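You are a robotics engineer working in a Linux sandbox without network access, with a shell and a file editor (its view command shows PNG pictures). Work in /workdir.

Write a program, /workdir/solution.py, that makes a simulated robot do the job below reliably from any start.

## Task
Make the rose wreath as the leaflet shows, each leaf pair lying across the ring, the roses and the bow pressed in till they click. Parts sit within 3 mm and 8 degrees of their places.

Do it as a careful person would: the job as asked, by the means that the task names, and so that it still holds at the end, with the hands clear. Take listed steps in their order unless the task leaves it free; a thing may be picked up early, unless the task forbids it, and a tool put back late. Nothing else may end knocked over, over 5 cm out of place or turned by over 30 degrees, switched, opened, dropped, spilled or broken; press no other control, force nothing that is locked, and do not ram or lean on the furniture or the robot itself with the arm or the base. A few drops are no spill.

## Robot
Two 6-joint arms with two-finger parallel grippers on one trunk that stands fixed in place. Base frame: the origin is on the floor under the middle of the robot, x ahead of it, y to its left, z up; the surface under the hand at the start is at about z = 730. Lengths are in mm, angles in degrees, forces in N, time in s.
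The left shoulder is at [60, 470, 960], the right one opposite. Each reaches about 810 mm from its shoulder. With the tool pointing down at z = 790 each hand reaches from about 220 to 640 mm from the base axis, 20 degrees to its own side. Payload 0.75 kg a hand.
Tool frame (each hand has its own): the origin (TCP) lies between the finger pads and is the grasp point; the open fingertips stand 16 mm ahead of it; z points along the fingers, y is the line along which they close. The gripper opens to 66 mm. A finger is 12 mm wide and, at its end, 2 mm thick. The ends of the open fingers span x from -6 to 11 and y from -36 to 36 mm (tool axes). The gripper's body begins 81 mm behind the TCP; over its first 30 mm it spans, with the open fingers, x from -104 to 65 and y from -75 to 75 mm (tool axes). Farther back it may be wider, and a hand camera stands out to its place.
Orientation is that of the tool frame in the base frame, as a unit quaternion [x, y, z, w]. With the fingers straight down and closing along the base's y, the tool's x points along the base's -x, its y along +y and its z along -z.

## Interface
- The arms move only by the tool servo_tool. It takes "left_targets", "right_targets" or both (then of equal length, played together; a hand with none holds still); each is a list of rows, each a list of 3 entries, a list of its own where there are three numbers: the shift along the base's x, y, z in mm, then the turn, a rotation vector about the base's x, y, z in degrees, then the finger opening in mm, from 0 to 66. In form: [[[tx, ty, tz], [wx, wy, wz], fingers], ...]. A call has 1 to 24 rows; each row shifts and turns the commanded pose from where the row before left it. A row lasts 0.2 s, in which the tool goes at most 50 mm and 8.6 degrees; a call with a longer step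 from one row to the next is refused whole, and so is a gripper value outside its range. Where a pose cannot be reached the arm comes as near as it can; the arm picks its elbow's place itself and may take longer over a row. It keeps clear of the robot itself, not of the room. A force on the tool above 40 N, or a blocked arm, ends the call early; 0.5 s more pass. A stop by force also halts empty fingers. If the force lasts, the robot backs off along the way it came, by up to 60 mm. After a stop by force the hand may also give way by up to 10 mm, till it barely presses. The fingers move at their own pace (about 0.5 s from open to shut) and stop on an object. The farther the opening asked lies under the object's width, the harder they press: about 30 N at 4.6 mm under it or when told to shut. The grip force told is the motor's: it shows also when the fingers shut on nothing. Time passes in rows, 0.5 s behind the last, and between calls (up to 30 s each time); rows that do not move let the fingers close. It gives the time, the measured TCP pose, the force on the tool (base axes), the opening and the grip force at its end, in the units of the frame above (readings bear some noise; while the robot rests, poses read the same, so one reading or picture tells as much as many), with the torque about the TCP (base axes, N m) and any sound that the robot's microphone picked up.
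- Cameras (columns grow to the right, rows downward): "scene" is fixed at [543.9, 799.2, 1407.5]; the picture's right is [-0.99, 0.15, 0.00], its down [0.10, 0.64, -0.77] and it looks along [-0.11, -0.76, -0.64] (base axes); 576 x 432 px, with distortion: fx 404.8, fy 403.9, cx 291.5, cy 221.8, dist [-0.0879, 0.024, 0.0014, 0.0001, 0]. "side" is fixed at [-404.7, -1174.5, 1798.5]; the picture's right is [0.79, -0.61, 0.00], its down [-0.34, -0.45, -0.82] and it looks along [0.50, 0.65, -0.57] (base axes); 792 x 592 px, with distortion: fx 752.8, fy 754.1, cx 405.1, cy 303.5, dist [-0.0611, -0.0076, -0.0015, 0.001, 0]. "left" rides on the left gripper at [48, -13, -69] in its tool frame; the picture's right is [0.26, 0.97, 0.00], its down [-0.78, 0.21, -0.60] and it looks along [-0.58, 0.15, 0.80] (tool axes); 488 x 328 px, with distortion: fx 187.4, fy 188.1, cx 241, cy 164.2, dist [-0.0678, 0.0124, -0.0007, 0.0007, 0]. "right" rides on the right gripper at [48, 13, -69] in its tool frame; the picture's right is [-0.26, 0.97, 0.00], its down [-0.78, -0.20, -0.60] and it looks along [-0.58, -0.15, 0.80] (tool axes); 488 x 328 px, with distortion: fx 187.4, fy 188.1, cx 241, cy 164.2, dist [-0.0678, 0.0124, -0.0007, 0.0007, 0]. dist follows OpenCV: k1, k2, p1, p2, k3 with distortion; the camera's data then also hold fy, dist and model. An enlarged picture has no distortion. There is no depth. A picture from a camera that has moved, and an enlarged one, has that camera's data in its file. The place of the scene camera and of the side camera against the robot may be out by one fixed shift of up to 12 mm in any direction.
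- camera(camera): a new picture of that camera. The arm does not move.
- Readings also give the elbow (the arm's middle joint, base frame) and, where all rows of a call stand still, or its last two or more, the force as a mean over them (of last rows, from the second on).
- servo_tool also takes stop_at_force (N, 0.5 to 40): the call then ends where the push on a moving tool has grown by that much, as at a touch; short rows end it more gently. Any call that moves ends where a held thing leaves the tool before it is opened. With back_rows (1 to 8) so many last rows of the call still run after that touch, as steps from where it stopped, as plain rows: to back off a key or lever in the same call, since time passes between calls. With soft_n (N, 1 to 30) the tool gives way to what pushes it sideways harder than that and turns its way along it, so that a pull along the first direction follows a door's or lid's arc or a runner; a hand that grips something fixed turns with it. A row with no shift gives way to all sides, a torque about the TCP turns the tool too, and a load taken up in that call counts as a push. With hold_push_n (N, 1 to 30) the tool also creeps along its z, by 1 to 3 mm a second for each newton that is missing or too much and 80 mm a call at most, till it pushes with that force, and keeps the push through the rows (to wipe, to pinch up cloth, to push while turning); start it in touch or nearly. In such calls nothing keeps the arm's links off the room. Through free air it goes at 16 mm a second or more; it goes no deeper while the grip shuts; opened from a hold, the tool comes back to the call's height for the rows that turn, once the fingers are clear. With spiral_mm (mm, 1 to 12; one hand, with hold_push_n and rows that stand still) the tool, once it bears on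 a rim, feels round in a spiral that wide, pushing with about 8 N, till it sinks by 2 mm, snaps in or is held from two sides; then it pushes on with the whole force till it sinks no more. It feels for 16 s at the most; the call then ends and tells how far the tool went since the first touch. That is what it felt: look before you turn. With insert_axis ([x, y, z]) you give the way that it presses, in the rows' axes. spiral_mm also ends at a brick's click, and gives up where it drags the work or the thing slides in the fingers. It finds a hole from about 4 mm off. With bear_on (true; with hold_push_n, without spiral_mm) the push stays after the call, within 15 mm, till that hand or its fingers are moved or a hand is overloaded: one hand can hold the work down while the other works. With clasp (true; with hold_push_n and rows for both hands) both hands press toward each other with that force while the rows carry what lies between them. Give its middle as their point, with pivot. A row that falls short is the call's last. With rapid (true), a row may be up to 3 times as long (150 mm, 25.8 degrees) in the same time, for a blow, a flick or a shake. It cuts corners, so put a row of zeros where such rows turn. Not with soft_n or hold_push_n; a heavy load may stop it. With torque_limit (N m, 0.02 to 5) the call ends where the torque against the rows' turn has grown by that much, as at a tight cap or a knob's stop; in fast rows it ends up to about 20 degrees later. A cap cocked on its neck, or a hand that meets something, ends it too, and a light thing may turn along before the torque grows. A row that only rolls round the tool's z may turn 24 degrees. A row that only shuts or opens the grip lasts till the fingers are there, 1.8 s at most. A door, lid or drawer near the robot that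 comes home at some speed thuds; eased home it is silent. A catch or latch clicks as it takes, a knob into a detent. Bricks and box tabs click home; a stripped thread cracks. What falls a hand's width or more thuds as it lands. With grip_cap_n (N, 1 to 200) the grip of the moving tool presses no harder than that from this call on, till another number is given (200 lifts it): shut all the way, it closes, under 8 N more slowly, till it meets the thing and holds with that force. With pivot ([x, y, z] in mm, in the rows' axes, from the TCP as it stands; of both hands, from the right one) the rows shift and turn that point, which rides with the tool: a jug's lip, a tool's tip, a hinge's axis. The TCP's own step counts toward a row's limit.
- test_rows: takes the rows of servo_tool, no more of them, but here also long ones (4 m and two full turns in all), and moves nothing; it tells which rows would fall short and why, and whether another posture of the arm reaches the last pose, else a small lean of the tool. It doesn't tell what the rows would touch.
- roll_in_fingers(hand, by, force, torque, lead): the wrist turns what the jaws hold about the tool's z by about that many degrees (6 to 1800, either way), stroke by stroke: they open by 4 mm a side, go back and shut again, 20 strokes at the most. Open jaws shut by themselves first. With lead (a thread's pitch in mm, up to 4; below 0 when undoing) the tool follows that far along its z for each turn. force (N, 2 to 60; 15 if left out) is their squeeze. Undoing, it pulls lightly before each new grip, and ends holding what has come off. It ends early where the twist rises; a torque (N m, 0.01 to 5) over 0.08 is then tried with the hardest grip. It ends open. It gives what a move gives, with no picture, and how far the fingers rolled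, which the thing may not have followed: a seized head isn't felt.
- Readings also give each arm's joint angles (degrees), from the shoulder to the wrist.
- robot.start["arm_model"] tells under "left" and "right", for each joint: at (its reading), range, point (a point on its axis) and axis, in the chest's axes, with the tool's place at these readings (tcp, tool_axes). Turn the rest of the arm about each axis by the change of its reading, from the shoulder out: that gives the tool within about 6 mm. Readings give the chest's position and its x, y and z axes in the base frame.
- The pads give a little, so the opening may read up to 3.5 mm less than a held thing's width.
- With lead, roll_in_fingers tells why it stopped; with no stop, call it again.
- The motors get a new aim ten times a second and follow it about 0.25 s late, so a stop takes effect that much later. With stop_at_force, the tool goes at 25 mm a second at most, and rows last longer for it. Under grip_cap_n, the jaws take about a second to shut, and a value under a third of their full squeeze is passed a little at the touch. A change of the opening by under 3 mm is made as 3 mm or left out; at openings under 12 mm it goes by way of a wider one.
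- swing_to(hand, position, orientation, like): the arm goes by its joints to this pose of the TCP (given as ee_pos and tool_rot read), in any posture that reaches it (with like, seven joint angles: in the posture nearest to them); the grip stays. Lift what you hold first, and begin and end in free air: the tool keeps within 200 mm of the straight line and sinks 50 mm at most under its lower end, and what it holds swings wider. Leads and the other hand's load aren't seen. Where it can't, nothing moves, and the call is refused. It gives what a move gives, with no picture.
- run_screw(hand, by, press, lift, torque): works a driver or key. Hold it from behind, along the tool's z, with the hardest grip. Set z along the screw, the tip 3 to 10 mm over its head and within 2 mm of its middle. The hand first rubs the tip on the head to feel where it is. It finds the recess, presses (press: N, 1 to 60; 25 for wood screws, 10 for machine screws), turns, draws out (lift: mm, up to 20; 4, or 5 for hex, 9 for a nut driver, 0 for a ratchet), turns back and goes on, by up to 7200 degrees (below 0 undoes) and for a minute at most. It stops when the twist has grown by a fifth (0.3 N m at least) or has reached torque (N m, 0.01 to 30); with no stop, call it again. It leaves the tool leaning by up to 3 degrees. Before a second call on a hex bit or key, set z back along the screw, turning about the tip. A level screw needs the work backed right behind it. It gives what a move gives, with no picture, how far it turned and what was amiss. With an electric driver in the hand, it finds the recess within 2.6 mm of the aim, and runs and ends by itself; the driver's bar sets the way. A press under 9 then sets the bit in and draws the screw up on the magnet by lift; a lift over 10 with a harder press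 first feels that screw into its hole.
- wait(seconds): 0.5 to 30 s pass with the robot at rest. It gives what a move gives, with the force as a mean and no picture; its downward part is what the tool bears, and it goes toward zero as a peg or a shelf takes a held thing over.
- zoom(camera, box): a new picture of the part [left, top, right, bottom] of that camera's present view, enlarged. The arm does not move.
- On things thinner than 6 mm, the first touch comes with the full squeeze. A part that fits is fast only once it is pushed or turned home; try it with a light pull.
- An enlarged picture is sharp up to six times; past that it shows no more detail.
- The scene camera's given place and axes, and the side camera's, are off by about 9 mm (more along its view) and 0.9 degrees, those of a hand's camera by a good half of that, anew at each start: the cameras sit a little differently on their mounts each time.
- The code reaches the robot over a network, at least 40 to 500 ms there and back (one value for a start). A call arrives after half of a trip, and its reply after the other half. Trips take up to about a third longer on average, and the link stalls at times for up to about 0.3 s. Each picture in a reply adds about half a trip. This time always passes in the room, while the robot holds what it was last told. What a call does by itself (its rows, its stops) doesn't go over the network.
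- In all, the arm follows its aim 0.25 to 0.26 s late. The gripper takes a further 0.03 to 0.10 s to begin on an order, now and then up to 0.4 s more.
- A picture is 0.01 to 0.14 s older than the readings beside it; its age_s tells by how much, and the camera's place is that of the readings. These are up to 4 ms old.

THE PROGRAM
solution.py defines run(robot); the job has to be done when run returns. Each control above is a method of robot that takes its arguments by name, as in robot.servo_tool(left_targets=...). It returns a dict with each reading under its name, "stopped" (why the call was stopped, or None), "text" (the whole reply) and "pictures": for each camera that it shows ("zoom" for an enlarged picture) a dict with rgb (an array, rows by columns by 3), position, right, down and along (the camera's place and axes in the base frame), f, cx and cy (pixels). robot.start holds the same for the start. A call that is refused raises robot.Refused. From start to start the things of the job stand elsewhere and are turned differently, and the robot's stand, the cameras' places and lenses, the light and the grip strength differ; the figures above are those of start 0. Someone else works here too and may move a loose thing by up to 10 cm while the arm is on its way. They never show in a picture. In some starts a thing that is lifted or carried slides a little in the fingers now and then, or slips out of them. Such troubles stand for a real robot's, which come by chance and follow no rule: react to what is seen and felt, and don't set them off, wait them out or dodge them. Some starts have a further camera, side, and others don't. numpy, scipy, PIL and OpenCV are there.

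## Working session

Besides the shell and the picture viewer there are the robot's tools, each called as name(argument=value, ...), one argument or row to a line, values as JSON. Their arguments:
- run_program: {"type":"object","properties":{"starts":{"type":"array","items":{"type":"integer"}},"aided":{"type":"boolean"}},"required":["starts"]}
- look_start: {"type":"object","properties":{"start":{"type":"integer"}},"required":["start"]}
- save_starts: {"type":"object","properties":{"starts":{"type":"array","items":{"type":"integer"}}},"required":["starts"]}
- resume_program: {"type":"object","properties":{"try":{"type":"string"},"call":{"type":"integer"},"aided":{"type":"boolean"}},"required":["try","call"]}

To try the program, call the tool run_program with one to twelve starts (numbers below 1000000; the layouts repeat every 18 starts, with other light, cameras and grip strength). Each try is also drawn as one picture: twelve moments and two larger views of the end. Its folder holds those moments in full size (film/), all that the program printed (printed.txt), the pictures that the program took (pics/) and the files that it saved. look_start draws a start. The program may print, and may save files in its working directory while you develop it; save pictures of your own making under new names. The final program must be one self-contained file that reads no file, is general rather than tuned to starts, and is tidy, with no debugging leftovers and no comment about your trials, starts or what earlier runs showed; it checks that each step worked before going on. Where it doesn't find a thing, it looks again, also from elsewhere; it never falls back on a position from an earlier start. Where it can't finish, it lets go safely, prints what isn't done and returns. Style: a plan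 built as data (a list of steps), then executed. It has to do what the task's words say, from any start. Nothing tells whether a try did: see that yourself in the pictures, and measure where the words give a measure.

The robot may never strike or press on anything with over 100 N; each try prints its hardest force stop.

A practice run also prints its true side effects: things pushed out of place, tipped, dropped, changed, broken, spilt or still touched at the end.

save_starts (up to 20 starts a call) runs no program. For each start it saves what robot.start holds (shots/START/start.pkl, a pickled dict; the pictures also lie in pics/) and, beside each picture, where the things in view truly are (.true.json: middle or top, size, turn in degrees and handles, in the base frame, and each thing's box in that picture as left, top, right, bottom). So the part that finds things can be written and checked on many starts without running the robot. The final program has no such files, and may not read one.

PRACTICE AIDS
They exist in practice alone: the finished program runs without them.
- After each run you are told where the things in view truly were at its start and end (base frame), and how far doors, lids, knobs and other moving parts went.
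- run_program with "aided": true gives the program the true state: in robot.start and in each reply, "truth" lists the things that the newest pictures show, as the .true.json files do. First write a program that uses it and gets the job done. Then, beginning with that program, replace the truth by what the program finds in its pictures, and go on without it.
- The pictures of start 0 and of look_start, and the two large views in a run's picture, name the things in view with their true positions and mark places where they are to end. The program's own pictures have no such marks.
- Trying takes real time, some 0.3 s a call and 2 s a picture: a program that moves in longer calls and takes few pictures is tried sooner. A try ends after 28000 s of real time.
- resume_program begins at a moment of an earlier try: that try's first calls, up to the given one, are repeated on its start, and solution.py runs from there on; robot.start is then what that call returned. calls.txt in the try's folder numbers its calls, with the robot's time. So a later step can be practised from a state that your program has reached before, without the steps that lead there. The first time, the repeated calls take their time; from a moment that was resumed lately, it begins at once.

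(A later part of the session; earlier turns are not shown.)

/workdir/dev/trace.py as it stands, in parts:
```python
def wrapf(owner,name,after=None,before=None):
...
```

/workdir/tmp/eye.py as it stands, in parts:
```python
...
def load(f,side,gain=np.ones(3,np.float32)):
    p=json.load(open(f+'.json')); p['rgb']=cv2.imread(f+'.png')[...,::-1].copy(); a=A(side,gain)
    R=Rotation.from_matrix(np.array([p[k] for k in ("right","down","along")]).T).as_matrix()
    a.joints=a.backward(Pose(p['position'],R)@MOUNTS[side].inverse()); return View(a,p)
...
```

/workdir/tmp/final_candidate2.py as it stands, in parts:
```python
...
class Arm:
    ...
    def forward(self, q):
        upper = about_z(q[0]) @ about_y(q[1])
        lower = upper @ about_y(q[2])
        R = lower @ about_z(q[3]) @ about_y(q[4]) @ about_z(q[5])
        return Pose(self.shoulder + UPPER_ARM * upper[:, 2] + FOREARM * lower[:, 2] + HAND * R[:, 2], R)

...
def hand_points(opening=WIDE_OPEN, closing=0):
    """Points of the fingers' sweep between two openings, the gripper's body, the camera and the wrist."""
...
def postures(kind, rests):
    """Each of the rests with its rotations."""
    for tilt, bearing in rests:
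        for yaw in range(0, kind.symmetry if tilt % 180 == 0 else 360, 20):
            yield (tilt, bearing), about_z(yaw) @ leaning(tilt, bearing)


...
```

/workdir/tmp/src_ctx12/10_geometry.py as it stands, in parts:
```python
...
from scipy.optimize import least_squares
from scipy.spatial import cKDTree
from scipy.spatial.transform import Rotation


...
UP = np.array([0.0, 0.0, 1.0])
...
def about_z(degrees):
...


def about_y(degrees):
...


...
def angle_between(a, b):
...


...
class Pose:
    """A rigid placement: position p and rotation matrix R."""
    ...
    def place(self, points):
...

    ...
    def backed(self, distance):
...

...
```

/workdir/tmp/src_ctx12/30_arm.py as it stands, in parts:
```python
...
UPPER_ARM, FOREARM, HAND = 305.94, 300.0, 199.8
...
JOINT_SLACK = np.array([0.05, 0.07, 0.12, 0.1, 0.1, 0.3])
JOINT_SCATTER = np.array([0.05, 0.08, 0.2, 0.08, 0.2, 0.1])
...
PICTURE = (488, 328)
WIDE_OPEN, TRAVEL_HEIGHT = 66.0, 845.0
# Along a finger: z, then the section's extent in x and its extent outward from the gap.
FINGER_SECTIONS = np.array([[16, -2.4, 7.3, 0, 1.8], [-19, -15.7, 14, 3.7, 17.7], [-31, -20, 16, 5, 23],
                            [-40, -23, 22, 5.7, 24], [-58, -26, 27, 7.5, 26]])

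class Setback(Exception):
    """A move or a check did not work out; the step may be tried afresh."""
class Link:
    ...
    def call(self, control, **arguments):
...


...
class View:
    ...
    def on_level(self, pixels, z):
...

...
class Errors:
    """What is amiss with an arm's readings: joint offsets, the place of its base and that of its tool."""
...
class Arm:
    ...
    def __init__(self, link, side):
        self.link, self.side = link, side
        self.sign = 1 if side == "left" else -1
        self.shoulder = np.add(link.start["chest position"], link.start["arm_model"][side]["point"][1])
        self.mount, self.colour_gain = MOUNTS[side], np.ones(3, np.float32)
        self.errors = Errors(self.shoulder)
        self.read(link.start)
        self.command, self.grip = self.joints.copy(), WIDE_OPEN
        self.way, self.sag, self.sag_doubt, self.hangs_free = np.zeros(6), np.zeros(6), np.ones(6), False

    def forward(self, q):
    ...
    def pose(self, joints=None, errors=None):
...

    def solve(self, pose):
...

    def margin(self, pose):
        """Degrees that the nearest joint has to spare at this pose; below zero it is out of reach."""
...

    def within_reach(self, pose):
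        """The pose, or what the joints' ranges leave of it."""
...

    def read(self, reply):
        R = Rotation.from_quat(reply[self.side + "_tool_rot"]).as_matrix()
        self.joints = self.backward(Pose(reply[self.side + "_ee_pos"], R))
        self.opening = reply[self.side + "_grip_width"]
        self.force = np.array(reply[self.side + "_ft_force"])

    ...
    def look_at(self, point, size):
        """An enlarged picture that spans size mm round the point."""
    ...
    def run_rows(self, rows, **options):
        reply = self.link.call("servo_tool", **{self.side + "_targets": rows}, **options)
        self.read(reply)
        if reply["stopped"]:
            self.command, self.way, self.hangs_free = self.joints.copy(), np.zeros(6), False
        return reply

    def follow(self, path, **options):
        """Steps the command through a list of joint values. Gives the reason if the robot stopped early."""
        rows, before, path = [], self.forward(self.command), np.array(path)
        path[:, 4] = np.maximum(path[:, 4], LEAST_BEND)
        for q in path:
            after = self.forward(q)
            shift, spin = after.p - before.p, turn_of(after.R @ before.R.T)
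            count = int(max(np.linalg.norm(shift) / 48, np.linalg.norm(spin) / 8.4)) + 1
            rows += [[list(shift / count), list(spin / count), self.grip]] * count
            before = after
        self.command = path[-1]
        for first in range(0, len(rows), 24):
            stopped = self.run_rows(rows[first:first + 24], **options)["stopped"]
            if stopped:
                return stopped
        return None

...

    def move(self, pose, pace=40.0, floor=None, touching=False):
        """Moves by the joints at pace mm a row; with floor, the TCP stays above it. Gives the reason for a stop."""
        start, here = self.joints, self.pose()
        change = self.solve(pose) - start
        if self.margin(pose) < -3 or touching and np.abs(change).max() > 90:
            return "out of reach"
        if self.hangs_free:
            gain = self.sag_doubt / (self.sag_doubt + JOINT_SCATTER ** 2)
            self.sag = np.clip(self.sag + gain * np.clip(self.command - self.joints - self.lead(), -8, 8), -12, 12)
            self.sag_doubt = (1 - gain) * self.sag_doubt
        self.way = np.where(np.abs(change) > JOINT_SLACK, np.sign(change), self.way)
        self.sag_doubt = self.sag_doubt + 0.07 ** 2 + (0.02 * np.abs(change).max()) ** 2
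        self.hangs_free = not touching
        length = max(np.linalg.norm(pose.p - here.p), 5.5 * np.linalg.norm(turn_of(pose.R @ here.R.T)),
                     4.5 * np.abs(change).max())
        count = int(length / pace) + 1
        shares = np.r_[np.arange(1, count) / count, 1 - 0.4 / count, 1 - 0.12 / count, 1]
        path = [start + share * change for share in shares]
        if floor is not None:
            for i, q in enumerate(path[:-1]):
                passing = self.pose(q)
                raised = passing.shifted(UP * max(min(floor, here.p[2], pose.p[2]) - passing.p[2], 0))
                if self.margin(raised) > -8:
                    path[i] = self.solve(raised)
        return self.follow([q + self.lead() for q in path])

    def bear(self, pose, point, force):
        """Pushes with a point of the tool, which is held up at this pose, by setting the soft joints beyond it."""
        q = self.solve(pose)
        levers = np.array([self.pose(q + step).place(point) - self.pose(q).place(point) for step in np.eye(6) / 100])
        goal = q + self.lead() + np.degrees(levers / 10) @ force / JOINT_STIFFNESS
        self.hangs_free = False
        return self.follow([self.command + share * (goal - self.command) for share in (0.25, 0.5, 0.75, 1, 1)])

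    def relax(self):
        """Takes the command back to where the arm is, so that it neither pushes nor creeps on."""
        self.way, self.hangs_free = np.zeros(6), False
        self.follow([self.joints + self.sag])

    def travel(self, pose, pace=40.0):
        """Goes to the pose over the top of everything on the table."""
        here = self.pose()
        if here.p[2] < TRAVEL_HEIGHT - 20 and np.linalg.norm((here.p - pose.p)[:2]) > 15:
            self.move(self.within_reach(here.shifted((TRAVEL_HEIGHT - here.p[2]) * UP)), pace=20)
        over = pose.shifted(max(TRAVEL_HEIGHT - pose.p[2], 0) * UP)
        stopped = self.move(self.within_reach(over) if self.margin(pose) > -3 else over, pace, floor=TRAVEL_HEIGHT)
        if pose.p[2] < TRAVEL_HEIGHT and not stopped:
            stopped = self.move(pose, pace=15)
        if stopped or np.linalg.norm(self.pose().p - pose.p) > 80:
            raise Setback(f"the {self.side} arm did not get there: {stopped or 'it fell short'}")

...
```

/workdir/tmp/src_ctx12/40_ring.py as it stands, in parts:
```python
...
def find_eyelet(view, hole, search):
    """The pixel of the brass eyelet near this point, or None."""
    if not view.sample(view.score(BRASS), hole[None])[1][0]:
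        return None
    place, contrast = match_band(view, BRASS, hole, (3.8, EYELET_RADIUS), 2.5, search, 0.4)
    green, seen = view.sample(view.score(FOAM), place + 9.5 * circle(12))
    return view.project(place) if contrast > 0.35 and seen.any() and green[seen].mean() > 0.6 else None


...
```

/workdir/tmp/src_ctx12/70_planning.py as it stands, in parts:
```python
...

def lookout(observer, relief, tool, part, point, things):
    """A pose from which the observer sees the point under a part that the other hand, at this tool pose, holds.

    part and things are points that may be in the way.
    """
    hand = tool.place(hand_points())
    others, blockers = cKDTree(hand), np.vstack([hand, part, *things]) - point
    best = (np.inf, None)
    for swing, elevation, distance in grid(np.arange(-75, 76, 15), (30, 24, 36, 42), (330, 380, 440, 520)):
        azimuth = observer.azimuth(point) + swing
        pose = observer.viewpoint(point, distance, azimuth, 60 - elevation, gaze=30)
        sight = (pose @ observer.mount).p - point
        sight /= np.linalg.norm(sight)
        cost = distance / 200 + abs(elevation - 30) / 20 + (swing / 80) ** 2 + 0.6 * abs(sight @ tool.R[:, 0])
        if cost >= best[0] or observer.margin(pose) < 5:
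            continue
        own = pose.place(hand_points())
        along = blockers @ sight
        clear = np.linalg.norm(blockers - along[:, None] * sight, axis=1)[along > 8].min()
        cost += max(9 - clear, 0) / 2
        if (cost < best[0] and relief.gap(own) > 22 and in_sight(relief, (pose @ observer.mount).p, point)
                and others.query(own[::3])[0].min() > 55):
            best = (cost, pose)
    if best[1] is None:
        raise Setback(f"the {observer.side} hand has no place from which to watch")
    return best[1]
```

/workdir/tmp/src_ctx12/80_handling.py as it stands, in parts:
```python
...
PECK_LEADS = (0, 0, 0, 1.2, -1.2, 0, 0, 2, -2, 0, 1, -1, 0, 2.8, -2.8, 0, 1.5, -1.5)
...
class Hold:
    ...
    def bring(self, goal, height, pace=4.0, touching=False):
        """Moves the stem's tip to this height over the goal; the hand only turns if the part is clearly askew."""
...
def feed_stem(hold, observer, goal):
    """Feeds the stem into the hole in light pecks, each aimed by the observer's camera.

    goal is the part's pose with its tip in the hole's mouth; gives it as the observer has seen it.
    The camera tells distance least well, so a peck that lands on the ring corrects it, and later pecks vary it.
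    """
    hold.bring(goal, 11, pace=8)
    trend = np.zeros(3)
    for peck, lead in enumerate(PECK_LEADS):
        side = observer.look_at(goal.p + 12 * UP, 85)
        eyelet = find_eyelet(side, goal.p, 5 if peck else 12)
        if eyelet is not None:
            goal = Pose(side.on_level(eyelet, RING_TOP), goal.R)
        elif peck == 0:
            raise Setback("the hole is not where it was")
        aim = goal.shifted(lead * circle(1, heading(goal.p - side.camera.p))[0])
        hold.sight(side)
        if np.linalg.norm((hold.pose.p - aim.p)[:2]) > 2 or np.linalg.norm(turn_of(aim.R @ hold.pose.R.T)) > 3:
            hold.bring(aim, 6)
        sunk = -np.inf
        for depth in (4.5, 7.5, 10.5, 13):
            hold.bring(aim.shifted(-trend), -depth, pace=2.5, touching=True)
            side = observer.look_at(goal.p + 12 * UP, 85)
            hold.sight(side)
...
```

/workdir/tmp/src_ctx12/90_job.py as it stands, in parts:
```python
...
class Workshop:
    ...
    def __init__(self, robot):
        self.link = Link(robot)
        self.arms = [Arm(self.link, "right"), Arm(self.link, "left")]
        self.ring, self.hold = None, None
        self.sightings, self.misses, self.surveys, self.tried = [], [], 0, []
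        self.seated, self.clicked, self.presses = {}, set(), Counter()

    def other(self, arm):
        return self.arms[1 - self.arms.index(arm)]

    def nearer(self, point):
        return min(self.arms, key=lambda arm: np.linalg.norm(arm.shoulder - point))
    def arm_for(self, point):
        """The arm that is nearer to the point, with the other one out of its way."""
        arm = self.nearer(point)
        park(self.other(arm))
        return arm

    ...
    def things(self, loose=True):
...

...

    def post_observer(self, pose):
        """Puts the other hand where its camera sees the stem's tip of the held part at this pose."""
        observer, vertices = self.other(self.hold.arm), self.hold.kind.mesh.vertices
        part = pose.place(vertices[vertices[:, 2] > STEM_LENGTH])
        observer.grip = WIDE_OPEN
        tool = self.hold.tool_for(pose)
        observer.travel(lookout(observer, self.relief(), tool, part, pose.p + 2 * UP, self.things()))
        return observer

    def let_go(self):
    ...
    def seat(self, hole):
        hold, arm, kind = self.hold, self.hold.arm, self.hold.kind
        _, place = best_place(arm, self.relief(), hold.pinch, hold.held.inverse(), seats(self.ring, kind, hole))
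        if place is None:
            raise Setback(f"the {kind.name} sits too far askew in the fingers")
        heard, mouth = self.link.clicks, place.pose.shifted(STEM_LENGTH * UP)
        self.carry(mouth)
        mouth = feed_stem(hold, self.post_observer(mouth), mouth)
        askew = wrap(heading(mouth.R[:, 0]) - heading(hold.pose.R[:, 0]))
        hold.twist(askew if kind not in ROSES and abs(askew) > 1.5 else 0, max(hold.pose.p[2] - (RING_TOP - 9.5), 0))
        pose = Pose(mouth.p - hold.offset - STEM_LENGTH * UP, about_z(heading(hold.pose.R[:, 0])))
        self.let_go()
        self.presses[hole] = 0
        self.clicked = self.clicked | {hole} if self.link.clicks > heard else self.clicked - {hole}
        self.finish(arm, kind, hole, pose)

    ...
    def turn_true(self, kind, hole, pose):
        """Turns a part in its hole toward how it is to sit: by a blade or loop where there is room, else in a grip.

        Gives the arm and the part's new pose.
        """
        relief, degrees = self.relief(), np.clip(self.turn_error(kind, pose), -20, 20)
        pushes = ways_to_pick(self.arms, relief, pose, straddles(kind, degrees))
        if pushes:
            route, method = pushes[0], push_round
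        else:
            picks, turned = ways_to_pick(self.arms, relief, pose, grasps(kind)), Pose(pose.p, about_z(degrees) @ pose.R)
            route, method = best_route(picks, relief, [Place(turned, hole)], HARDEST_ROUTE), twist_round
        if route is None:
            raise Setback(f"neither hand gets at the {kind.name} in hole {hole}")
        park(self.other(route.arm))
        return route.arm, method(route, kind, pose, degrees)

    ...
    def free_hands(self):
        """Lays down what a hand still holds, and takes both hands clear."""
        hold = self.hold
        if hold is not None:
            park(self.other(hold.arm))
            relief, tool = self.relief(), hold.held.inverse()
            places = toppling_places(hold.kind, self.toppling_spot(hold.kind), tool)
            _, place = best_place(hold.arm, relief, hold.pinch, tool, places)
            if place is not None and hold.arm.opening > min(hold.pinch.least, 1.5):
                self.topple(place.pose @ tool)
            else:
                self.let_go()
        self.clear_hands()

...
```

```bash
cd /workdir && cat dev/spy.py; echo ------; cat dev/joints.py; echo -----; cat dev/arms.py; echo ----; cat dev/trace.py; ls dev
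```

```text
import pickle, os, time, contextlib, traceback
np.set_printoptions(suppress=True,linewidth=220,precision=1)
TK={'leaf pair':LEAF,'pink rose':PINK_ROSE,'red rose':RED_ROSE,'ribbon bow':BOW}
class G: off=np.zeros(3); robot=None; moves=[]; keep=[]; recs=[]
class Spy:
    def __init__(s,robot): s.r=robot; s.start=robot.start; s.n=0; s.truth=robot.start.get('truth') or []; s.last=None; s.Refused=robot.Refused; G.robot=s; s.t=0
    def __getattr__(s,k):
        def f(**kw):
            r=getattr(s.r,k)(**kw); s.n+=1; s.t=r.get('time_s',s.t)
            if r.get('truth'): s.truth=r['truth']
            if k=='servo_tool':
                s.last=r
                extra=[l for l in r['text'].split('\n') if not l.startswith(('left','right','chest','time_s','truth','stopped in'))]
                if extra or r['stopped']: print('   #',s.n,'stopped:',(r['stopped'] or '')[:110],'|',' / '.join(extra)[:300])
            return r
        return f
def set_off(ring):
    t=[t for t in (G.robot.start.get('truth') or []) if t['name']=='wreath project board']
    if t: G.off=ring.p-[t[0]['centre'][0]+5,t[0]['centre'][1],752]
def tstr(p):
    ts=[t for t in G.robot.truth if t['name'] in TK]
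    if not ts: return ''
    t=min(ts,key=lambda t:np.linalg.norm(np.array(t['centre'])+G.off-p))
    return 'TRUE %s %s yaw %s tilt %s'%(t['name'][:4],np.array(t['centre'])+G.off,t['yaw'],t['tilt'])
def pstr(kind,pose):
    V=kind.mesh.vertices; c=pose.place((V.min(0)+V.max(0))/2)
    return 'tip %s c %s yaw %.1f tilt %.1f '%(pose.p,c,heading(pose.R[:,0]),pose.tilt)+tstr(c)
def overlay(v,pts,mesh,labels):
    im=np.ascontiguousarray(v.rgb[...,::-1]).copy()
    for lab,at,n,f in outline(v,pts,mesh,labels):
        gap,drop=find_edges(v,lab,at,n,3)
        for a,g,d in zip(at,gap,drop): cv2.circle(im,tuple(np.round(a*16).astype(int)),14,(255,255,0) if d>.3 and abs(g)<1.5 else (0,0,255),-1,cv2.LINE_AA,4)
    return im
def dump(v): return dict(gain=v.arm.colour_gain,side=v.arm.side,rgb=v.rgb,f=v.f,centre=v.centre,cam=(v.camera.p,v.camera.R),hidden=v.hidden,opening=v.opening)
_move=Arm.move
def move(self,pose,pace=40.0,floor=None,touching=False):
    before=(self.command.copy(),self.joints.copy()); n=G.robot.n
    r=_move(self,pose,pace,floor,touching)
    G.moves.append(dict(side=self.side,before=before,goal=self.solve(pose),command=self.command.copy(),joints=self.joints.copy(),way=self.way.copy(),touching=touching,stopped=r,n=G.robot.n,pace=pace,force=self.force))
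    return r
Arm.move=move
def spied(body):
    def run(robot):
        t0=time.time()
        with open('log.txt','w',buffering=1) as f, contextlib.redirect_stdout(f):
            try: body(Spy(robot))
            except BaseException: traceback.print_exc(file=f)
            print('END calls',G.robot.n,'robot time',G.robot.t,'real %.0f cpu %.0f'%(time.time()-t0,time.process_time()))
        pickle.dump(G.moves,open('moves.pkl','wb'))
        pickle.dump(G.recs,open('recs.pkl','wb'))
        if G.keep: pickle.dump(G.keep,open('keep.pkl','wb'))
    return run
------
_rr=Arm.run_rows
def run_rows(s,rows,**o):
    r=_rr(s,rows,**o)
    d=s.command-s.joints
    if np.abs(d).max()>5 or r['stopped'] or getattr(G,'verbose',False):
        print('   J #%d'%G.robot.n,s.side,len(rows),'cmd',s.command,'read',s.joints,'sag',s.sag,'robot',r[s.side+'_joint angles'])
    G.moves.append(dict(rows=rows,side=s.side,n=G.robot.n,cmd=s.command.copy(),read=s.joints.copy(),robot=r[s.side+'_joint angles'],text=r['text'],sag=s.sag.copy()))
    return r
Arm.run_rows=run_rows
-----
import pickle,glob,numpy as np,sys
src=''.join(open(f).read() for f in sorted(glob.glob('src/*.py')))
exec(src)
class A(Arm):
    def __init__(s,side): s.side=side; s.shoulder=np.array([60,470 if side=='left' else -470,960.])
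np.set_printoptions(precision=0,suppress=True,linewidth=200)
AR={s:A(s) for s in ('left','right')}
def body(a,q):
    t=a.forward(q); elbow=a.shoulder+UPPER_ARM*(about_z(q[0])@about_y(q[1]))[:,2]; wrist=t.p-HAND*t.axis
    links=np.vstack([np.linspace(a.shoulder,elbow,8),np.linspace(elbow,wrist,12),np.linspace(wrist,t.p-110*t.axis,4)])
    return t.place(hand_points()),links
def dist(a,q,b,r):
    h1,l1=body(a,q); h2,l2=body(b,r); T1,T2=cKDTree(h2),cKDTree(l2)
    return min(T1.query(h1[::2])[0].min(),T1.query(l1)[0].min()-50,T2.query(h1[::2])[0].min()-50,T2.query(l1)[0].min()-100)
if __name__=='__main__':
    from_robot=lambda j,sg:np.array([j[0]*sg,j[1]+11.2,j[3]-11.2,j[4]*sg,j[5],j[6]*sg])
    print('1026',dist(AR['left'],from_robot([64.3, 34.7, 0.0, 71.1, -22.1, 85.7, 87.1],-1),AR['right'],from_robot([52.6, 59.2, 0.0, 46.1, 18.2, 45.7, 141.2],1)))
    out=[]
    for f in sorted(glob.glob(sys.argv[1]+'/moves.pkl')):
        cur={}
        for m in pickle.load(open(f,'rb')):
            if 'goal' not in m: continue
            s=m['side']; o='left' if s=='right' else 'right'
            if o in cur and abs(AR[o].forward(cur[o]).p[1])<330 :
                q0,q1=m['before'][1],m['joints']
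                n=2+int(np.abs(q1-q0).max()/8)
                if n>3:
                    d=[dist(AR[s],q,AR[o],cur[o]) for q in np.linspace(q0,q1,n)]
                    out.append((min(d),d[0],d[-1],f[5:17],m['n'],s,AR[s].forward(q0).p,AR[s].forward(q1).p,AR[o].forward(cur[o]).p))
            cur[s]=m['joints']
    out.sort(key=lambda t:t[0]); print(len(out),np.percentile([o[0] for o in out],[1,5,10,25,50]))
    for o in out[:16]: print('%.0f %.0f %.0f'%o[:3],*o[3:])
----
def wrapf(owner,name,after=None,before=None):
    f=getattr(owner,name) if not isinstance(owner,dict) else owner[name]
    def g(*a,**k):
        if before: before(*a,**k)
        r=f(*a,**k)
        if after: after(r,*a,**k)
        return r
    if isinstance(owner,dict): owner[name]=g
    else: setattr(owner,name,g)
GL=globals(); PICS=True
def P(*a): print('  #%d'%G.robot.n,*a)
def save(tag,ims):
    if PICS: cv2.imwrite('o%03d_%s.jpg'%(G.robot.n,tag),np.hstack(ims),[cv2.IMWRITE_JPEG_QUALITY,90])
wrapf(Workshop,'find_ring',lambda r,s:(set_off(s.ring),P('ring',s.ring.p,'off',G.off)))
wrapf(Workshop,'survey',lambda r,s:P('survey',[(t.kind.name[:4],t.point[:2].round().tolist(),round(t.share,2)) for t in s.sightings]))
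def _rec(r,kind,point,views,ring,seated):
    G.recs.append(dict(n=G.robot.n,kind=kind.name,point=point,views=[dump(v) for v in views],ring=(ring.p,ring.R),seated=[(k.name,p.p,p.R) for k,p in seated],truth=G.robot.truth,off=G.off))
    P('recognise %.2f'%r[1],pstr(kind,r[0]) if r[0] else point)
    if r[1]<0.7: save('rec',[overlay(v,v.camera.local(r[0].place(kind.mesh.vertices)),kind.mesh,kind.colours+(STEM,)) if r[0] else v.rgb[...,::-1] for v in views])
wrapf(GL,'recognise',_rec)
def gstr(g):
    return 'spin %.0f pitch %.0f h %.1f'%(heading(g.R[:,1])-90,np.degrees(np.arctan2(-g.R[2,0],-g.R[2,2])),g.place(PINCH_POINT)[2])
wrapf(Workshop,'choose_route',lambda r,s,kind,pose,holes,stops:P('route %.2f'%r.cost,r.arm.side,'hole',r.place.hole,gstr(r.grasp.closed),'roll %.0f'%np.linalg.norm(turn_of(r.grasp.open.R@r.grasp.closed.R.T)),'picklean %.0f'%(180-(pose@r.grasp.open).tilt),'margins %.0f %.0f'%(r.arm.margin(pose@r.grasp.open),r.arm.margin(r.place.pose@r.grasp.closed)),r.place.pose.p,'tilt %.0f w %.0f'%(r.place.pose.tilt,r.grasp.pinch.width),'TOPPLE'*r.place.topples,'SNATCH %.1f at %s cva %.0f'%(r.grasp.cost,r.grasp.open.place(PINCH_POINT),wrap(heading((pose@r.grasp.open).R[:,1])-heading(pose.axis),180)) if not r.grasp.pinch.heights else ''))
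def _ref(r,kind,pose,views,*a,**k):
    if len(views)==1:
        P('refine %.2f d'%r[1],r[0].place(kind.middle)-pose.place(kind.middle),pstr(kind,r[0])); v=views[0]
        save('ref',[overlay(v,v.camera.local(r[0].place(kind.mesh.vertices)),kind.mesh,kind.colours+(STEM,))])
wrapf(GL,'refine_pose',_ref)
def _fit(r,s,own,side,guess,slack): G.fits=getattr(G,'fits',[])+[r[0]]; G.views=(own,side)
wrapf(Hold,'fit',_fit)
_sight=Hold.sight
def sight(s,side=None,guesses=()):
    G.fits=[]; old=s.held
    try: _sight(s,side,guesses)
    finally:
        own,side=G.views; pts=s.shape(s.held,s.squash); L=s.kind.colours+(STEM,); goal=getattr(G,'goal',None)
        P('sight f',' '.join('%.2f'%f for f in G.fits),'g',s.arm.opening,'sq %.2f'%s.squash,'dheld',s.held.p-old.p,turn_of(s.held.R@old.R.T),'off',s.offset,*(['rel',s.pose.p-goal.p,'rot',turn_of(s.pose.R@goal.R.T),'F',s.arm.force,tstr(s.pose.p+16*UP)[10:]] if side is not None else [pstr(s.kind,s.pose)]))
        ims=[overlay(own,s.arm.mount.local(pts),s.kind.mesh,L)]
        if side is not None:
            im=overlay(side,side.camera.local(s.arm.pose().place(pts)+s.offset),s.kind.mesh,L)
            for q in side.project(goal.p+6.3*circle(16)): cv2.circle(im,tuple(np.round(q*16).astype(int)),12,(255,0,255),-1,cv2.LINE_AA,4)
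            ims.append(im)
        save('sight',ims)
Hold.sight=sight
def _br(s,goal,height,**k):
    if height>6.5 or not hasattr(G,'goal') or np.linalg.norm(goal.p-G.goal.p)>5: G.goal=goal
wrapf(Hold,'bring',lambda r,s,goal,height,**k:P('bring',height,'rel',s.pose.p-goal.p),_br)
def _eye(r,view,hole,search):
    if search in (5,12) and hasattr(G,'goal') and np.linalg.norm(hole-G.goal.p)<1e-6:
        if r is None: P('no eyelet'); save('noeye',[view.rgb[...,::-1]])
        else: G.goal=Pose(view.on_level(r,RING_TOP),G.goal.R); P('eyelet moved',G.goal.p-hole)
wrapf(GL,'find_eyelet',_eye)
def _s0(*a,**k): G.n0=G.robot.n
wrapf(GL,'settle',lambda r,arm,tool,tol,**k:P('settle',tol,'calls',G.robot.n-G.n0,arm.pose().place(FINGERTIP)-tool.place(FINGERTIP)),_s0)
wrapf(GL,'lookout',lambda r,ob,relief,tool,part,point,things:P('lookout',(r@ob.mount).p-point,'margin %.0f'%ob.margin(r)))
wrapf(GL,'press',lambda r,arm,relief,kind,pose,lead:P('PRESS',r,arm.side,'lean %.0f'%(180-arm.pose().tilt),tstr(pose.p+20*UP)))
def _mv(r,s,pose,pace=40,floor=None,touching=False):
    if r: P('move stopped',s.side,r[:100])
wrapf(Arm,'move',_mv)
wrapf(Hold,'twist',lambda r,s,d,sink=0:P('twist %.1f sink %.1f'%(d,sink),s.pose.p,'F',s.arm.force))
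wrapf(Workshop,'put_down',lambda r,s,pose:P('PUTDOWN',pose.p,'tilt %.0f'%pose.tilt))
wrapf(Arm,'bear',lambda r,s,pose,pt,f:P('  bear %d'%-f[2],'at',s.pose().place(pt),'aim',pose.place(pt)[:2],'F',s.force,r or ''))
wrapf(GL,'has_own_colour',lambda r,*a:r or P('WRONG COLOUR'))
wrapf(GL,'way_out',lambda r,*a:r.any() and P('WAYOUT',r))
wrapf(GL,'track_ring',lambda r,arm,ring:P('track',r.p-ring.p,'%.1f'%heading(r.R[:,0])))
def _sp(r,views,ring,seated): G.keep.append(dict(n=G.robot.n,views=[dump(v) for v in views],ring=(ring.p,ring.R),seated=[(k.name,p.p,p.R) for k,p in seated],truth=G.robot.truth,off=G.off))
wrapf(GL,'spot_parts',_sp)
wrapf(Workshop,'topple',lambda r,s,tool:P('TOPPLED g',G.g0),lambda s,tool:setattr(G,'g0',s.hold.arm.opening))
run=spied(run)
wrapf(GL,'push_round',lambda r,route,kind,pose,d:P('PUSHED %.1f'%d,route.arm.side,'cost %.1f lean %.0f wing %.0f spin %.0f open %d->%d used %.1f'%(route.cost,180-(pose@route.grasp.open).tilt,np.linalg.norm((pose@route.grasp.open).place(PINCH_POINT)[:2]-G.shop.ring.p[:2]),wrap(heading(route.grasp.closed.R[:,1])-90,180),route.grasp.pinch.opening,route.grasp.pinch.width,G.co),'goal %.1f'%(heading(pose.R[:,0])+d)))
wrapf(GL,'between_fingers',lambda r,*a:len(r) and setattr(G,'co',(r[:,1].min()+r[:,1].max())/2))
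wrapf(Workshop,'__init__',lambda r,s,robot:setattr(G,'shop',s))
arms.py
askew.py
bowtest.py
calfit.py
caltest.py
eyes.py
eyes2.py
farstrip.py
fingerfit.py
joints.py
kin.py
knuckle.py
leaffit.py
lib.py
mc.py
mc2.py
mc3.py
mc4.py
mc5.py
mont.py
pecks.py
pecks2.py
picks.py
push.py
quiet.py
r.sh
ringfit.py
s.sh
series.py
shapefit.py
sil.py
spy.py
stiff.py
stopearly.py
t.py
torture.py
trace.py
turns.py
x1.py
x10.py
x11.py
x12.py
x13.py
x14.py
x15.py
x2.py
x3.py
x4.py
x5.py
x6.py
x7.py
x8.py
x9.py
xbase.py
xid.py
xlib.py
xmove.py
```

```bash
cd /workdir && ls runs | tail -30; grep -rh "out of reach" runs/04[5-9]* runs/050* --include=*.txt | cut -c1-330 | sort | uniq -c | sort -rn | head -30; cat solution.py | tail -60
```

```text
043_start71
043_start72
043_start73
043_start74
043_start75
043_start76
043_start77
043_start78
043_start79
043_start80
043_start81
044_start1017
044_start1018
044_start1019
044_start1020
044_start1021
044_start1022
044_start1023
044_start1024
044_start1025
044_start1026
044_start1027
044_start1028
045_start1026
045_start1028
046_start1026
047_start1026
048_start1028
049_start1028
050_start1026
      1 roll t 26.7 [510.3, -500.5, 1018.8] [-3.9, 19.8, 0.0, 70.9, 0.0, 91.2, 174.7] None ['right hand out of reach, approached as far as the arm can: row 3 (row 3: joint 6 at its end (1 is at the shoulder); short by 1.0 mm and 4.0 degrees)'] 
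      1 out tiny t 13.8 [599.7, -502.9, 1024.4] [-3.5, 50.3, 0.0, 16.4, 0.0, 114.4, -3.7] None ['right hand out of reach, approached as far as the arm can: row 3 (row 3: the arm is stretched; short by 3.0 mm and 0.0 degrees)'] 
      1 out t 5.1 [600.0, -504.1, 1026.0] [-3.6, 49.7, 0.0, 17.4, 0.0, 113.7, -3.8] None ['right hand out of reach, approached as far as the arm can: row 10 (row 10: the arm is stretched; short by 24.0 mm and 0.0 degrees)'] ['stopped', 'text', 'time_s', 'right hand out of reach, approached as far as the arm can', "right joints allow a t
      1 out small t 12.6 [599.1, -503.3, 1023.2] [-3.5, 50.4, 0.0, 16.6, 0.0, 114.5, -3.8] None ['right hand out of reach, approached as far as the arm can: row 21 (row 21: the arm is stretched; short by 4.0 mm and 0.0 degrees)'] 
      1 out and back t 19.6 [602.0, -504.7, 1021.6] [-3.7, 50.4, 0.0, 16.8, 0.0, 113.6, -3.9] None ['right hand out of reach, approached as far as the arm can: row 5 (row 5: the arm is stretched; short by 4.0 mm and 0.0 degrees)'] 
      1 left hand out of reach, approached as far as the arm can: row 11 (row 11: the arm would meet the other arm; short by 15.0 mm and 2.0 degrees)
def run(robot):
    def go(tag, rows):
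        r=robot.servo_tool(right_targets=rows)
        print(tag, 't',r['time_s'], r['right_ee_pos'], r['right_joint angles'], r['stopped'], [l for l in r['text'].splitlines() if 'reach' in l or 'short' in l], [k for k in r if not k.startswith(('left_','right_'))] if tag=='out' else '')
    z=[0,0,0]
    go('aside',[[[0,-40,0],z,66]]*9)
    go('out',[[[30,0,0],z,66]]*20)
    go('still',[[z,z,66]]*2)
    go('back',[[[-30,0,0],z,66]]*5)
    go('out small',[[[10,0,0],z,66]]*14+[[[2,0,0],z,66]]*10)
    go('out tiny',[[[1,0,0],z,66]]*10)
    go('out tiny',[[[1,0,0],z,66]]*10)
    go('back',[[[-30,0,0],z,66]]*5)
    go('out and back',[[[30,0,0],z,66]]*8+[[[-30,0,0],z,66]]*8)
    go('back',[[[-30,0,0],z,66]]*3)
    go('roll',[[z,[0,0,-8],66]]*20)
    go('roll',[[z,[0,0,-8],66]]*10)
    go('roll tiny',[[z,[0,0,-.5],66]]*10)
    go('roll back',[[z,[0,0,8],66]]*10)
    t=robot.test_rows(right_targets=[[[30,0,0],z,66]]*20)
    print({k:v for k,v in t.items() if k!='pictures'})
    t=robot.test_rows(right_targets=[[[3,0,0],z,66]]*2)
    print({k:v for k,v in t.items() if k!='pictures'})
```

```bash
cd /workdir && python3 - <<'EOF'
import re
def sub(path, old, new):
    s=open(path).read(); assert s.count(old)==1,(path,old,s.count(old)); open(path,'w').write(s.replace(old,new))
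A='src/30_arm.py'
sub('src/10_geometry.py','from scipy.spatial import cKDTree\n','from scipy.spatial import cKDTree\nfrom scipy.spatial.distance import cdist\n')
sub(A,'''WIDE_OPEN, TRAVEL_HEIGHT = 66.0, 845.0
''','''WIDE_OPEN, TRAVEL_HEIGHT = 66.0, 845.0
LINK_RADIUS, ARM_CLEARANCE = 50.0, 30.0
AT_ITS_LIMIT = "it is at the end of its reach"
''')
sub(A,'''        self.errors = Errors(self.shoulder)
        self.read(link.start)
        self.command, self.grip = self.joints.copy(), WIDE_OPEN
        self.way, self.sag, self.sag_doubt, self.hangs_free = np.zeros(6), np.zeros(6), np.ones(6), False
''','''        self.errors, self.grip, self.partner = Errors(self.shoulder), WIDE_OPEN, None
        self.read(link.start)
        self.realign()

    def realign(self):
        """Reckons the command afresh from where the arm is."""
        self.command, self.hangs_free = self.joints.copy(), False
        self.way, self.sag, self.sag_doubt = np.zeros(6), np.zeros(6), np.ones(6)
''')
sub(A,'''    def read(self, reply):
''','''    def bulk(self, q):
        """The hand and the forearm at these joint values, as the centres and radii of balls."""
        tool = self.pose(q)
        elbow = self.shoulder + UPPER_ARM * (about_z(q[0]) @ about_y(q[1]))[:, 2]
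        hand, forearm = tool.place(hand_points()[::2]), np.linspace(elbow, tool.backed(HAND).p, 12)
        return np.vstack([hand, forearm]), np.r_[np.zeros(len(hand)), np.full(len(forearm), LINK_RADIUS)]

    def clearance(self, *postures):
        """How near the arm comes to the other one, as that stands, in going through these joint values."""
        others, other_radii = self.partner.bulk(self.partner.joints)
        legs = [np.linspace(a, b, 2 + int(np.abs(b - a).max() / 6)) for a, b in zip(postures, postures[1:])]
        return min((cdist(centres, others) - radii[:, None] - other_radii).min()
                   for centres, radii in map(self.bulk, np.vstack([postures[0], *legs])))

    def detour(self, pose):
        """The poses, if any are needed, by way of which the arm draws itself in to pass the other one."""
        start, goal = self.joints, self.solve(pose)
        leaving, arriving = (np.r_[q[0], -14, 116, q[3], np.clip(q[4], 20, 85), q[5]] for q in (start, goal))
        enough, tried = min(ARM_CLEARANCE, self.clearance(start) - 3, self.clearance(goal) - 3), []
        for by_way in ([], [arriving], [leaving], [leaving, arriving]):
            tried.append((self.clearance(start, *by_way, goal), by_way))
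            if tried[-1][0] >= enough:
                break
        return [self.pose(q) for q in max(tried, key=lambda option: option[0])[1]]

    def read(self, reply):
''')
sub(A,'''        reply = self.link.call("servo_tool", **{self.side + "_targets": rows}, **options)
        self.read(reply)
        if reply["stopped"]:
            self.command, self.way, self.hangs_free = self.joints.copy(), np.zeros(6), False
        return reply

    def follow(self, path, **options):
''','''        """Gives the reason if the call ended early: a stop, or a row that fell short."""
        reply = self.link.call("servo_tool", **{self.side + "_targets": rows}, **options)
        self.read(reply)
        short = next((line for line in reply["text"].splitlines() if "out of reach" in line), None)
        stopped = reply["stopped"] or short and ("it would meet the robot" if "meet" in short else AT_ITS_LIMIT)
        if stopped:
            self.realign()
        return stopped

    def follow(self, path):
''')
sub(A,'''            stopped = self.run_rows(rows[first:first + 24], **options)["stopped"]
''','''            stopped = self.run_rows(rows[first:first + 24])
''')
sub(A,'''    def move(self, pose, pace=40.0, floor=None, touching=False):
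        """Moves by the joints at pace mm a row; with floor, the TCP stays above it. Gives the reason for a stop."""
        start, here = self.joints, self.pose()
        change = self.solve(pose) - start
        if self.margin(pose) < -3 or touching and np.abs(change).max() > 90:
            return "out of reach"
        if self.hangs_free:
            gain = self.sag_doubt / (self.sag_doubt + JOINT_SCATTER ** 2)
            self.sag = np.clip(self.sag + gain * np.clip(self.command - self.joints - self.lead(), -8, 8), -12, 12)
            self.sag_doubt = (1 - gain) * self.sag_doubt
        self.way = np.where(np.abs(change) > JOINT_SLACK, np.sign(change), self.way)
        self.sag_doubt = self.sag_doubt + 0.07 ** 2 + (0.02 * np.abs(change).max()) ** 2
        self.hangs_free = not touching
        length''','''    def learn_sag(self):
        """Learns from how far the free arm has come to rest behind its command."""
        if np.abs(self.command - self.joints).max() > 10:
            self.realign()
        else:
            gain = self.sag_doubt / (self.sag_doubt + JOINT_SCATTER ** 2)
            self.sag = self.sag + gain * (self.command - self.joints - self.lead())
            self.sag_doubt = (1 - gain) * self.sag_doubt

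    def path_to(self, pose, pace, floor):
        """Joint values on the way to the pose, pace mm apart and closer at the end."""
        start, here = self.joints, self.pose()
        change = self.solve(pose) - start
        length''')
sub(A,'''                if self.margin(raised) > -8:
                    path[i] = self.solve(raised)
        return self.follow([q + self.lead() for q in path])
''','''                if self.margin(raised) > -8:
                    path[i] = self.solve(raised)
        return path

    def move(self, pose, pace=40.0, floor=None, touching=False):
        """Moves by the joints at pace mm a row; with floor, the TCP stays above it. Gives the reason for a stop."""
        for _ in range(3):
            change = self.solve(pose) - self.joints
            if self.margin(pose) < -3 or touching and np.abs(change).max() > 90:
                return "out of reach"
            if self.hangs_free:
                self.learn_sag()
            self.way = np.where(np.abs(change) > JOINT_SLACK, np.sign(change), self.way)
            self.sag_doubt = self.sag_doubt + 0.07 ** 2 + (0.02 * np.abs(change).max()) ** 2
            self.hangs_free = not touching
            stopped = self.follow([q + self.lead() for q in self.path_to(pose, pace, floor)])
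            if stopped != AT_ITS_LIMIT:
                return stopped
        return stopped if np.linalg.norm(self.pose().p - pose.p) > 12 else None
''')
sub(A,'''        """Goes to the pose over the top of everything on the table."""
        here = self.pose()
''','''        """Goes to the pose over the top of everything on the table, and round the other arm."""
        here = self.pose()
''')
sub(A,'''        stopped = self.move(self.within_reach(over) if self.margin(pose) > -3 else over, pace, floor=TRAVEL_HEIGHT)
        if pose.p[2] < TRAVEL_HEIGHT and not stopped:
''','''        over, stopped = self.within_reach(over), None if self.margin(pose) > -3 else "out of reach"
        for waypoint in self.detour(over) + [over]:
            stopped = stopped or self.move(waypoint, pace, floor=TRAVEL_HEIGHT)
        if pose.p[2] < TRAVEL_HEIGHT and not stopped:
''')
sub('src/40_ring.py','contrast > 0.35 and seen.any()','contrast > 0.24 and seen.any()')
P='src/70_planning.py'
sub(P,'''def lookout(observer, relief, tool, part, point, things):
    """A pose from which the observer sees the point under a part that the other hand, at this tool pose, holds.

    part and things are points that may be in the way.
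    """''','''def lookout(observer, relief, tool, part, point, things, shunned):
    """A pose from which the observer sees the point under a part that the other hand, at this tool pose, holds.

    part and things are points that may be in the way; shunned are places of the camera that have not served.
    """''')
sub(P,'''        cost = distance / 200 + abs(elevation - 30) / 20 + (swing / 80) ** 2 + 0.6 * abs(sight @ tool.R[:, 0])
''','''        cost = (distance / 200 + abs(elevation - 30) / 20 + (swing / 80) ** 2 + 0.6 * abs(sight @ tool.R[:, 0])
                + 3 * sum(angle_between(sight, place - point) < 20 for place in shunned))
''')
sub(P,'''                and others.query(own[::3])[0].min() > 55):
''','''                and others.query(own[::3])[0].min() > 55 and observer.clearance(observer.solve(pose)) > ARM_CLEARANCE):
''')
H='src/80_handling.py'
sub(H,'''    hold.bring(goal, 11, pace=8)
    trend = np.zeros(3)
    for peck, lead in enumerate(PECK_LEADS):
        side = observer.look_at(goal.p + 12 * UP, 85)
        eyelet = find_eyelet(side, goal.p, 5 if peck else 12)
        if eyelet is not None:
            goal = Pose(side.on_level(eyelet, RING_TOP), goal.R)
        elif peck == 0:
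            raise Setback("the hole is not where it was")
''','''    trend = np.zeros(3)
    for lead in PECK_LEADS:
        side = observer.look_at(goal.p + 12 * UP, 85)
        eyelet = find_eyelet(side, goal.p, 5)
        if eyelet is not None:
            goal = Pose(side.on_level(eyelet, RING_TOP), goal.R)
''')
J='src/90_job.py'
sub(J,'''        self.ring, self.hold = None, None
''','''        self.arms[0].partner, self.arms[1].partner = self.arms[::-1]
        self.ring, self.hold = None, None
''')
sub(J,'''    def other(self, arm):
        return self.arms[1 - self.arms.index(arm)]

''','')
s=open(J).read()
s=s.replace('self.other(self.hold.arm)','self.hold.arm.partner').replace('self.other(route.arm)','route.arm.partner').replace('self.other(hold.arm)','hold.arm.partner').replace('self.other(arm)','arm.partner')
assert 'self.other' not in s
open(J,'w').write(s)
sub(J,'''    def post_observer(self, pose):
''','''    def post_observer(self, pose, shunned=()):
''')
sub(J,'''part, pose.p + 2 * UP, self.things()))
        return observer
''','''part, pose.p + 2 * UP, self.things(), shunned))
        return observer

    def find_hole(self, mouth):
        """Posts the other hand where it sees the hole under the held part. Gives its arm, and mouth as seen by it."""
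        shunned = []
        for _ in range(3):
            observer = self.post_observer(mouth, shunned)
            side = observer.look_at(mouth.p + 12 * UP, 85)
            for search in (12, 6, 20):
                eyelet = find_eyelet(side, mouth.p, search)
                if eyelet is not None:
                    return observer, Pose(side.on_level(eyelet, RING_TOP), mouth.R)
            shunned.append(side.camera.p)
        raise Setback("the hole is not where it was")
''')
sub(J,'''        mouth = feed_stem(hold, self.post_observer(mouth), mouth)
''','''        hold.bring(mouth, 11, pace=8)
        mouth = feed_stem(hold, *self.find_hole(mouth))
''')
EOF
sed -n '/def run_rows/,$p' src/30_arm.py; python3 - <<'EOF'
import pickle,glob
f=glob.glob('/workdir/shots/*/start.pkl')[0]
s=pickle.load(open(f,'rb'))
print(s['arm_model']['left'])
EOF
```

```text
    def run_rows(self, rows, **options):
        """Gives the reason if the call ended early: a stop, or a row that fell short."""
        reply = self.link.call("servo_tool", **{self.side + "_targets": rows}, **options)
        self.read(reply)
        short = next((line for line in reply["text"].splitlines() if "out of reach" in line), None)
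        stopped = reply["stopped"] or short and ("it would meet the robot" if "meet" in short else AT_ITS_LIMIT)
        if stopped:
            self.realign()
        return stopped

    def follow(self, path):
        """Steps the command through a list of joint values. Gives the reason if the robot stopped early."""
        rows, before, path = [], self.forward(self.command), np.array(path)
        path[:, 4] = np.maximum(path[:, 4], LEAST_BEND)
        for q in path:
            after = self.forward(q)
            shift, spin = after.p - before.p, turn_of(after.R @ before.R.T)
            count = int(max(np.linalg.norm(shift) / 48, np.linalg.norm(spin) / 8.4)) + 1
            rows += [[list(shift / count), list(spin / count), self.grip]] * count
            before = after
        self.command = path[-1]
        for first in range(0, len(rows), 24):
            stopped = self.run_rows(rows[first:first + 24])
            if stopped:
                return stopped
        return None

    def lead(self):
        """How far the command has to be ahead of the joints, for their sag and their play."""
        reach = np.linalg.norm((self.forward(self.joints).p - self.shoulder)[:2])
        return self.sag + (JOINT_PLAY + PLAY_BY_REACH * reach) * self.way / 2

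    def learn_sag(self):
        """Learns from how far the free arm has come to rest behind its command."""
        if np.abs(self.command - self.joints).max() > 10:
            self.realign()
        else:
            gain = self.sag_doubt / (self.sag_doubt + JOINT_SCATTER ** 2)
            self.sag = self.sag + gain * (self.command - self.joints - self.lead())
            self.sag_doubt = (1 - gain) * self.sag_doubt

    def path_to(self, pose, pace, floor):
        """Joint values on the way to the pose, pace mm apart and closer at the end."""
        start, here = self.joints, self.pose()
        change = self.solve(pose) - start
        length = max(np.linalg.norm(pose.p - here.p), 5.5 * np.linalg.norm(turn_of(pose.R @ here.R.T)),
                     4.5 * np.abs(change).max())
        count = int(length / pace) + 1
        shares = np.r_[np.arange(1, count) / count, 1 - 0.4 / count, 1 - 0.12 / count, 1]
        path = [start + share * change for share in shares]
        if floor is not None:
            for i, q in enumerate(path[:-1]):
                passing = self.pose(q)
                raised = passing.shifted(UP * max(min(floor, here.p[2], pose.p[2]) - passing.p[2], 0))
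                if self.margin(raised) > -8:
                    path[i] = self.solve(raised)
        return path

    def move(self, pose, pace=40.0, floor=None, touching=False):
        """Moves by the joints at pace mm a row; with floor, the TCP stays above it. Gives the reason for a stop."""
        for _ in range(3):
            change = self.solve(pose) - self.joints
            if self.margin(pose) < -3 or touching and np.abs(change).max() > 90:
                return "out of reach"
            if self.hangs_free:
                self.learn_sag()
            self.way = np.where(np.abs(change) > JOINT_SLACK, np.sign(change), self.way)
            self.sag_doubt = self.sag_doubt + 0.07 ** 2 + (0.02 * np.abs(change).max()) ** 2
            self.hangs_free = not touching
            stopped = self.follow([q + self.lead() for q in self.path_to(pose, pace, floor)])
            if stopped != AT_ITS_LIMIT:
                return stopped
        return stopped if np.linalg.norm(self.pose().p - pose.p) > 12 else None

    def bear(self, pose, point, force):
        """Pushes with a point of the tool, which is held up at this pose, by setting the soft joints beyond it."""
        q = self.solve(pose)
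        levers = np.array([self.pose(q + step).place(point) - self.pose(q).place(point) for step in np.eye(6) / 100])
        goal = q + self.lead() + np.degrees(levers / 10) @ force / JOINT_STIFFNESS
        self.hangs_free = False
        return self.follow([self.command + share * (goal - self.command) for share in (0.25, 0.5, 0.75, 1, 1)])

    def relax(self):
        """Takes the command back to where the arm is, so that it neither pushes nor creeps on."""
        self.way, self.hangs_free = np.zeros(6), False
        self.follow([self.joints + self.sag])

    def travel(self, pose, pace=40.0):
        """Goes to the pose over the top of everything on the table, and round the other arm."""
        here = self.pose()
        if here.p[2] < TRAVEL_HEIGHT - 20 and np.linalg.norm((here.p - pose.p)[:2]) > 15:
            self.move(self.within_reach(here.shifted((TRAVEL_HEIGHT - here.p[2]) * UP)), pace=20)
        over = pose.shifted(max(TRAVEL_HEIGHT - pose.p[2], 0) * UP)
        over, stopped = self.within_reach(over), None if self.margin(pose) > -3 else "out of reach"
        for waypoint in self.detour(over) + [over]:
            stopped = stopped or self.move(waypoint, pace, floor=TRAVEL_HEIGHT)
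        if pose.p[2] < TRAVEL_HEIGHT and not stopped:
            stopped = self.move(pose, pace=15)
        if stopped or np.linalg.norm(self.pose().p - pose.p) > 80:
            raise Setback(f"the {self.side} arm did not get there: {stopped or 'it fell short'}")

    def set_grip(self, opening, rows=1, **options):
        self.grip = float(opening)
        self.run_rows([[[0, 0, 0], [0, 0, 0], self.grip]] * rows, **options)
{'at': [53.18, 22.99, 0.0, 73.12, 0.02, 85.23, 52.84], 'range': [[-175.0, 175.0], [-104.0, 70.0], [0.0, 0.0], [2.0, 178.0], [-175.0, 175.0], [-105.0, 126.0], [-175.0, 175.0]], 'point': [[60.0, 470.0, -48.0], [60.0, 470.0, 0.0], [60.0, 470.0, 0.0], [163.1, 332.3, 252.9], [282.3, 173.1, 231.6], [341.8, 93.5, 221.0], [340.3, 95.5, 116.2]], 'axis': [[0.0, 0.0, -1.0], [0.8005, 0.5993, 0.0], [0.0, 0.0, 0.0], [0.8005, 0.5993, 0.0], [-0.5959, 0.796, 0.1065], [0.8005, 0.5993, -0.0003], [0.0143, -0.0186, 0.9997]], 'slides': [False, False, False, False, False, False, False], 'tcp': [339.1, 97.2, 21.3], 'tool_axes': [[-0.9999, 0.0051, 0.0136], [0.0053, 0.9998, 0.0185], [-0.0135, 0.0186, -0.9997]]}
```

```bash
cd /workdir && python3 - <<'EOF'
s=open('dev/spy.py').read()
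s=s.replace("if not l.startswith(('left','right','chest','time_s','truth','stopped in'))]","if 'out of reach' in l or not l.startswith(('left','right','chest','time_s','truth','stopped in'))]")
open('dev/spy.py','w').write(s)
s=open('dev/trace.py').read()
s=s.replace("lambda r,ob,relief,tool,part,point,things:","lambda r,ob,relief,tool,part,point,things,shunned:")
s=s.replace("if search in (5,12) and","if search in (5,12,6,20) and")
s+='''
def _det(r,s,pose):
    c=s.clearance(s.joints,s.solve(pose))
    if r or c<30: P('DETOUR',s.side,len(r),'direct %.0f now %.0f ends %.0f %.0f'%(c,s.clearance(s.joints,*[s.solve(p) for p in r],s.solve(pose)),s.clearance(s.joints),s.clearance(s.solve(pose))),s.joints,s.solve(pose))
wrapf(Arm,'detour',_det)
wrapf(Arm,'realign',None,lambda s:hasattr(s,'command') and P('REALIGN',s.side,s.command-s.joints,'sag',s.sag,'q',s.joints))
'''
open('dev/trace.py','w').write(s)
EOF
cat > dev/detours.py <<'EOF'
import pickle,glob,numpy as np,sys,time
src=''.join(open(f).read() for f in sorted(glob.glob('src/*.py')))
exec(src)
class A(Arm):
    def __init__(s,side): s.side=side; s.shoulder=np.array([60,470 if side=='left' else -470,960.]); s.errors=Errors(s.shoulder)
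np.set_printoptions(precision=0,suppress=True,linewidth=200)
AR={s:A(s) for s in ('left','right')}; AR['left'].partner=AR['right']; AR['right'].partner=AR['left']
n=0;t0=time.time()
for f in sorted(glob.glob(sys.argv[1]+'/moves.pkl')):
    cur={}
    for m in pickle.load(open(f,'rb')):
        if 'goal' not in m: continue
        s=m['side']; a=AR[s]; o=a.partner
        if o.side in cur and abs(o.forward(cur[o.side]).p[1])<330 and np.abs(m['before'][1]-m['goal']).max()>16:
            a.joints=m['before'][1]; o.joints=cur[o.side]; n+=1
            d=a.detour(a.pose(m['goal']))
            c=a.clearance(a.joints,m['goal'])
            if d or c<30: print(f[5:17],m['n'],s,len(d),'%.0f -> %.0f'%(c,a.clearance(a.joints,*[a.solve(p) for p in d],m['goal'])),'ends %.0f %.0f'%(a.clearance(a.joints),a.clearance(m['goal'])),a.joints,m['goal'],[p.p for p in d])
        cur[s]=m['joints']
print(n,time.time()-t0)
EOF
python3 dev/detours.py 'runs/043_*'
```

```text
043_start72/ 370 left 0 26 -> 26 ends 258 26 [-18. -10. 114.  -3.  78.  -1.] [-62.  25. 106.  29.  27. -57.] []
043_start72/ 465 right 1 26 -> 38 ends 41 370 [ 77.  62.  47. -41.  64.  87.] [ 19. -15. 119.  -2.  75.  -2.] [array([ 238., -228., 1043.])]
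043_start75/ 196 left 1 -3 -> 19 ends 234 19 [-18. -14. 116.  -4.  78.  -0.] [ -81.   47.   73.   36.   72. -116.] [array([ 206.,  240., 1031.])]
043_start75/ 208 left 1 13 -> 26 ends 26 251 [ -83.   47.   74.   38.   71. -117.] [-18. -13. 118.  -2.  76.  -1.] [array([ 207.,  235., 1035.])]
043_start76/ 750 right 0 28 -> 28 ends 28 293 [ 62.  29. 105. -50.  22.  77.] [ 19. -16. 120.   0.  75.   1.] []
043_start77/ 277 left 1 26 -> 46 ends 265 46 [-23. -17. 122.   2.  74.   0.] [-80.  46.  75.  45.  60. -99.] [array([ 228.,  202., 1054.])]
043_start77/ 481 right 1 -1 -> 26 ends 338 36 [ 22. -18. 118.  -6.  77.  -4.] [ 81.  57.  54. -44.  64.  87.] [array([ 227., -216., 1049.])]
043_start77/ 497 right 1 15 -> 49 ends 59 339 [ 83.  56.  58. -46.  61.  91.] [ 23. -17. 121.  -5.  75.  -2.] [array([ 219., -198., 1056.])]
043_start81/ 373 left 0 22 -> 22 ends 257 22 [-21.  -9. 114.   2.  80.  -2.] [-64.  23. 109.  36.  30. -59.] []
379 16.88413906097412
```

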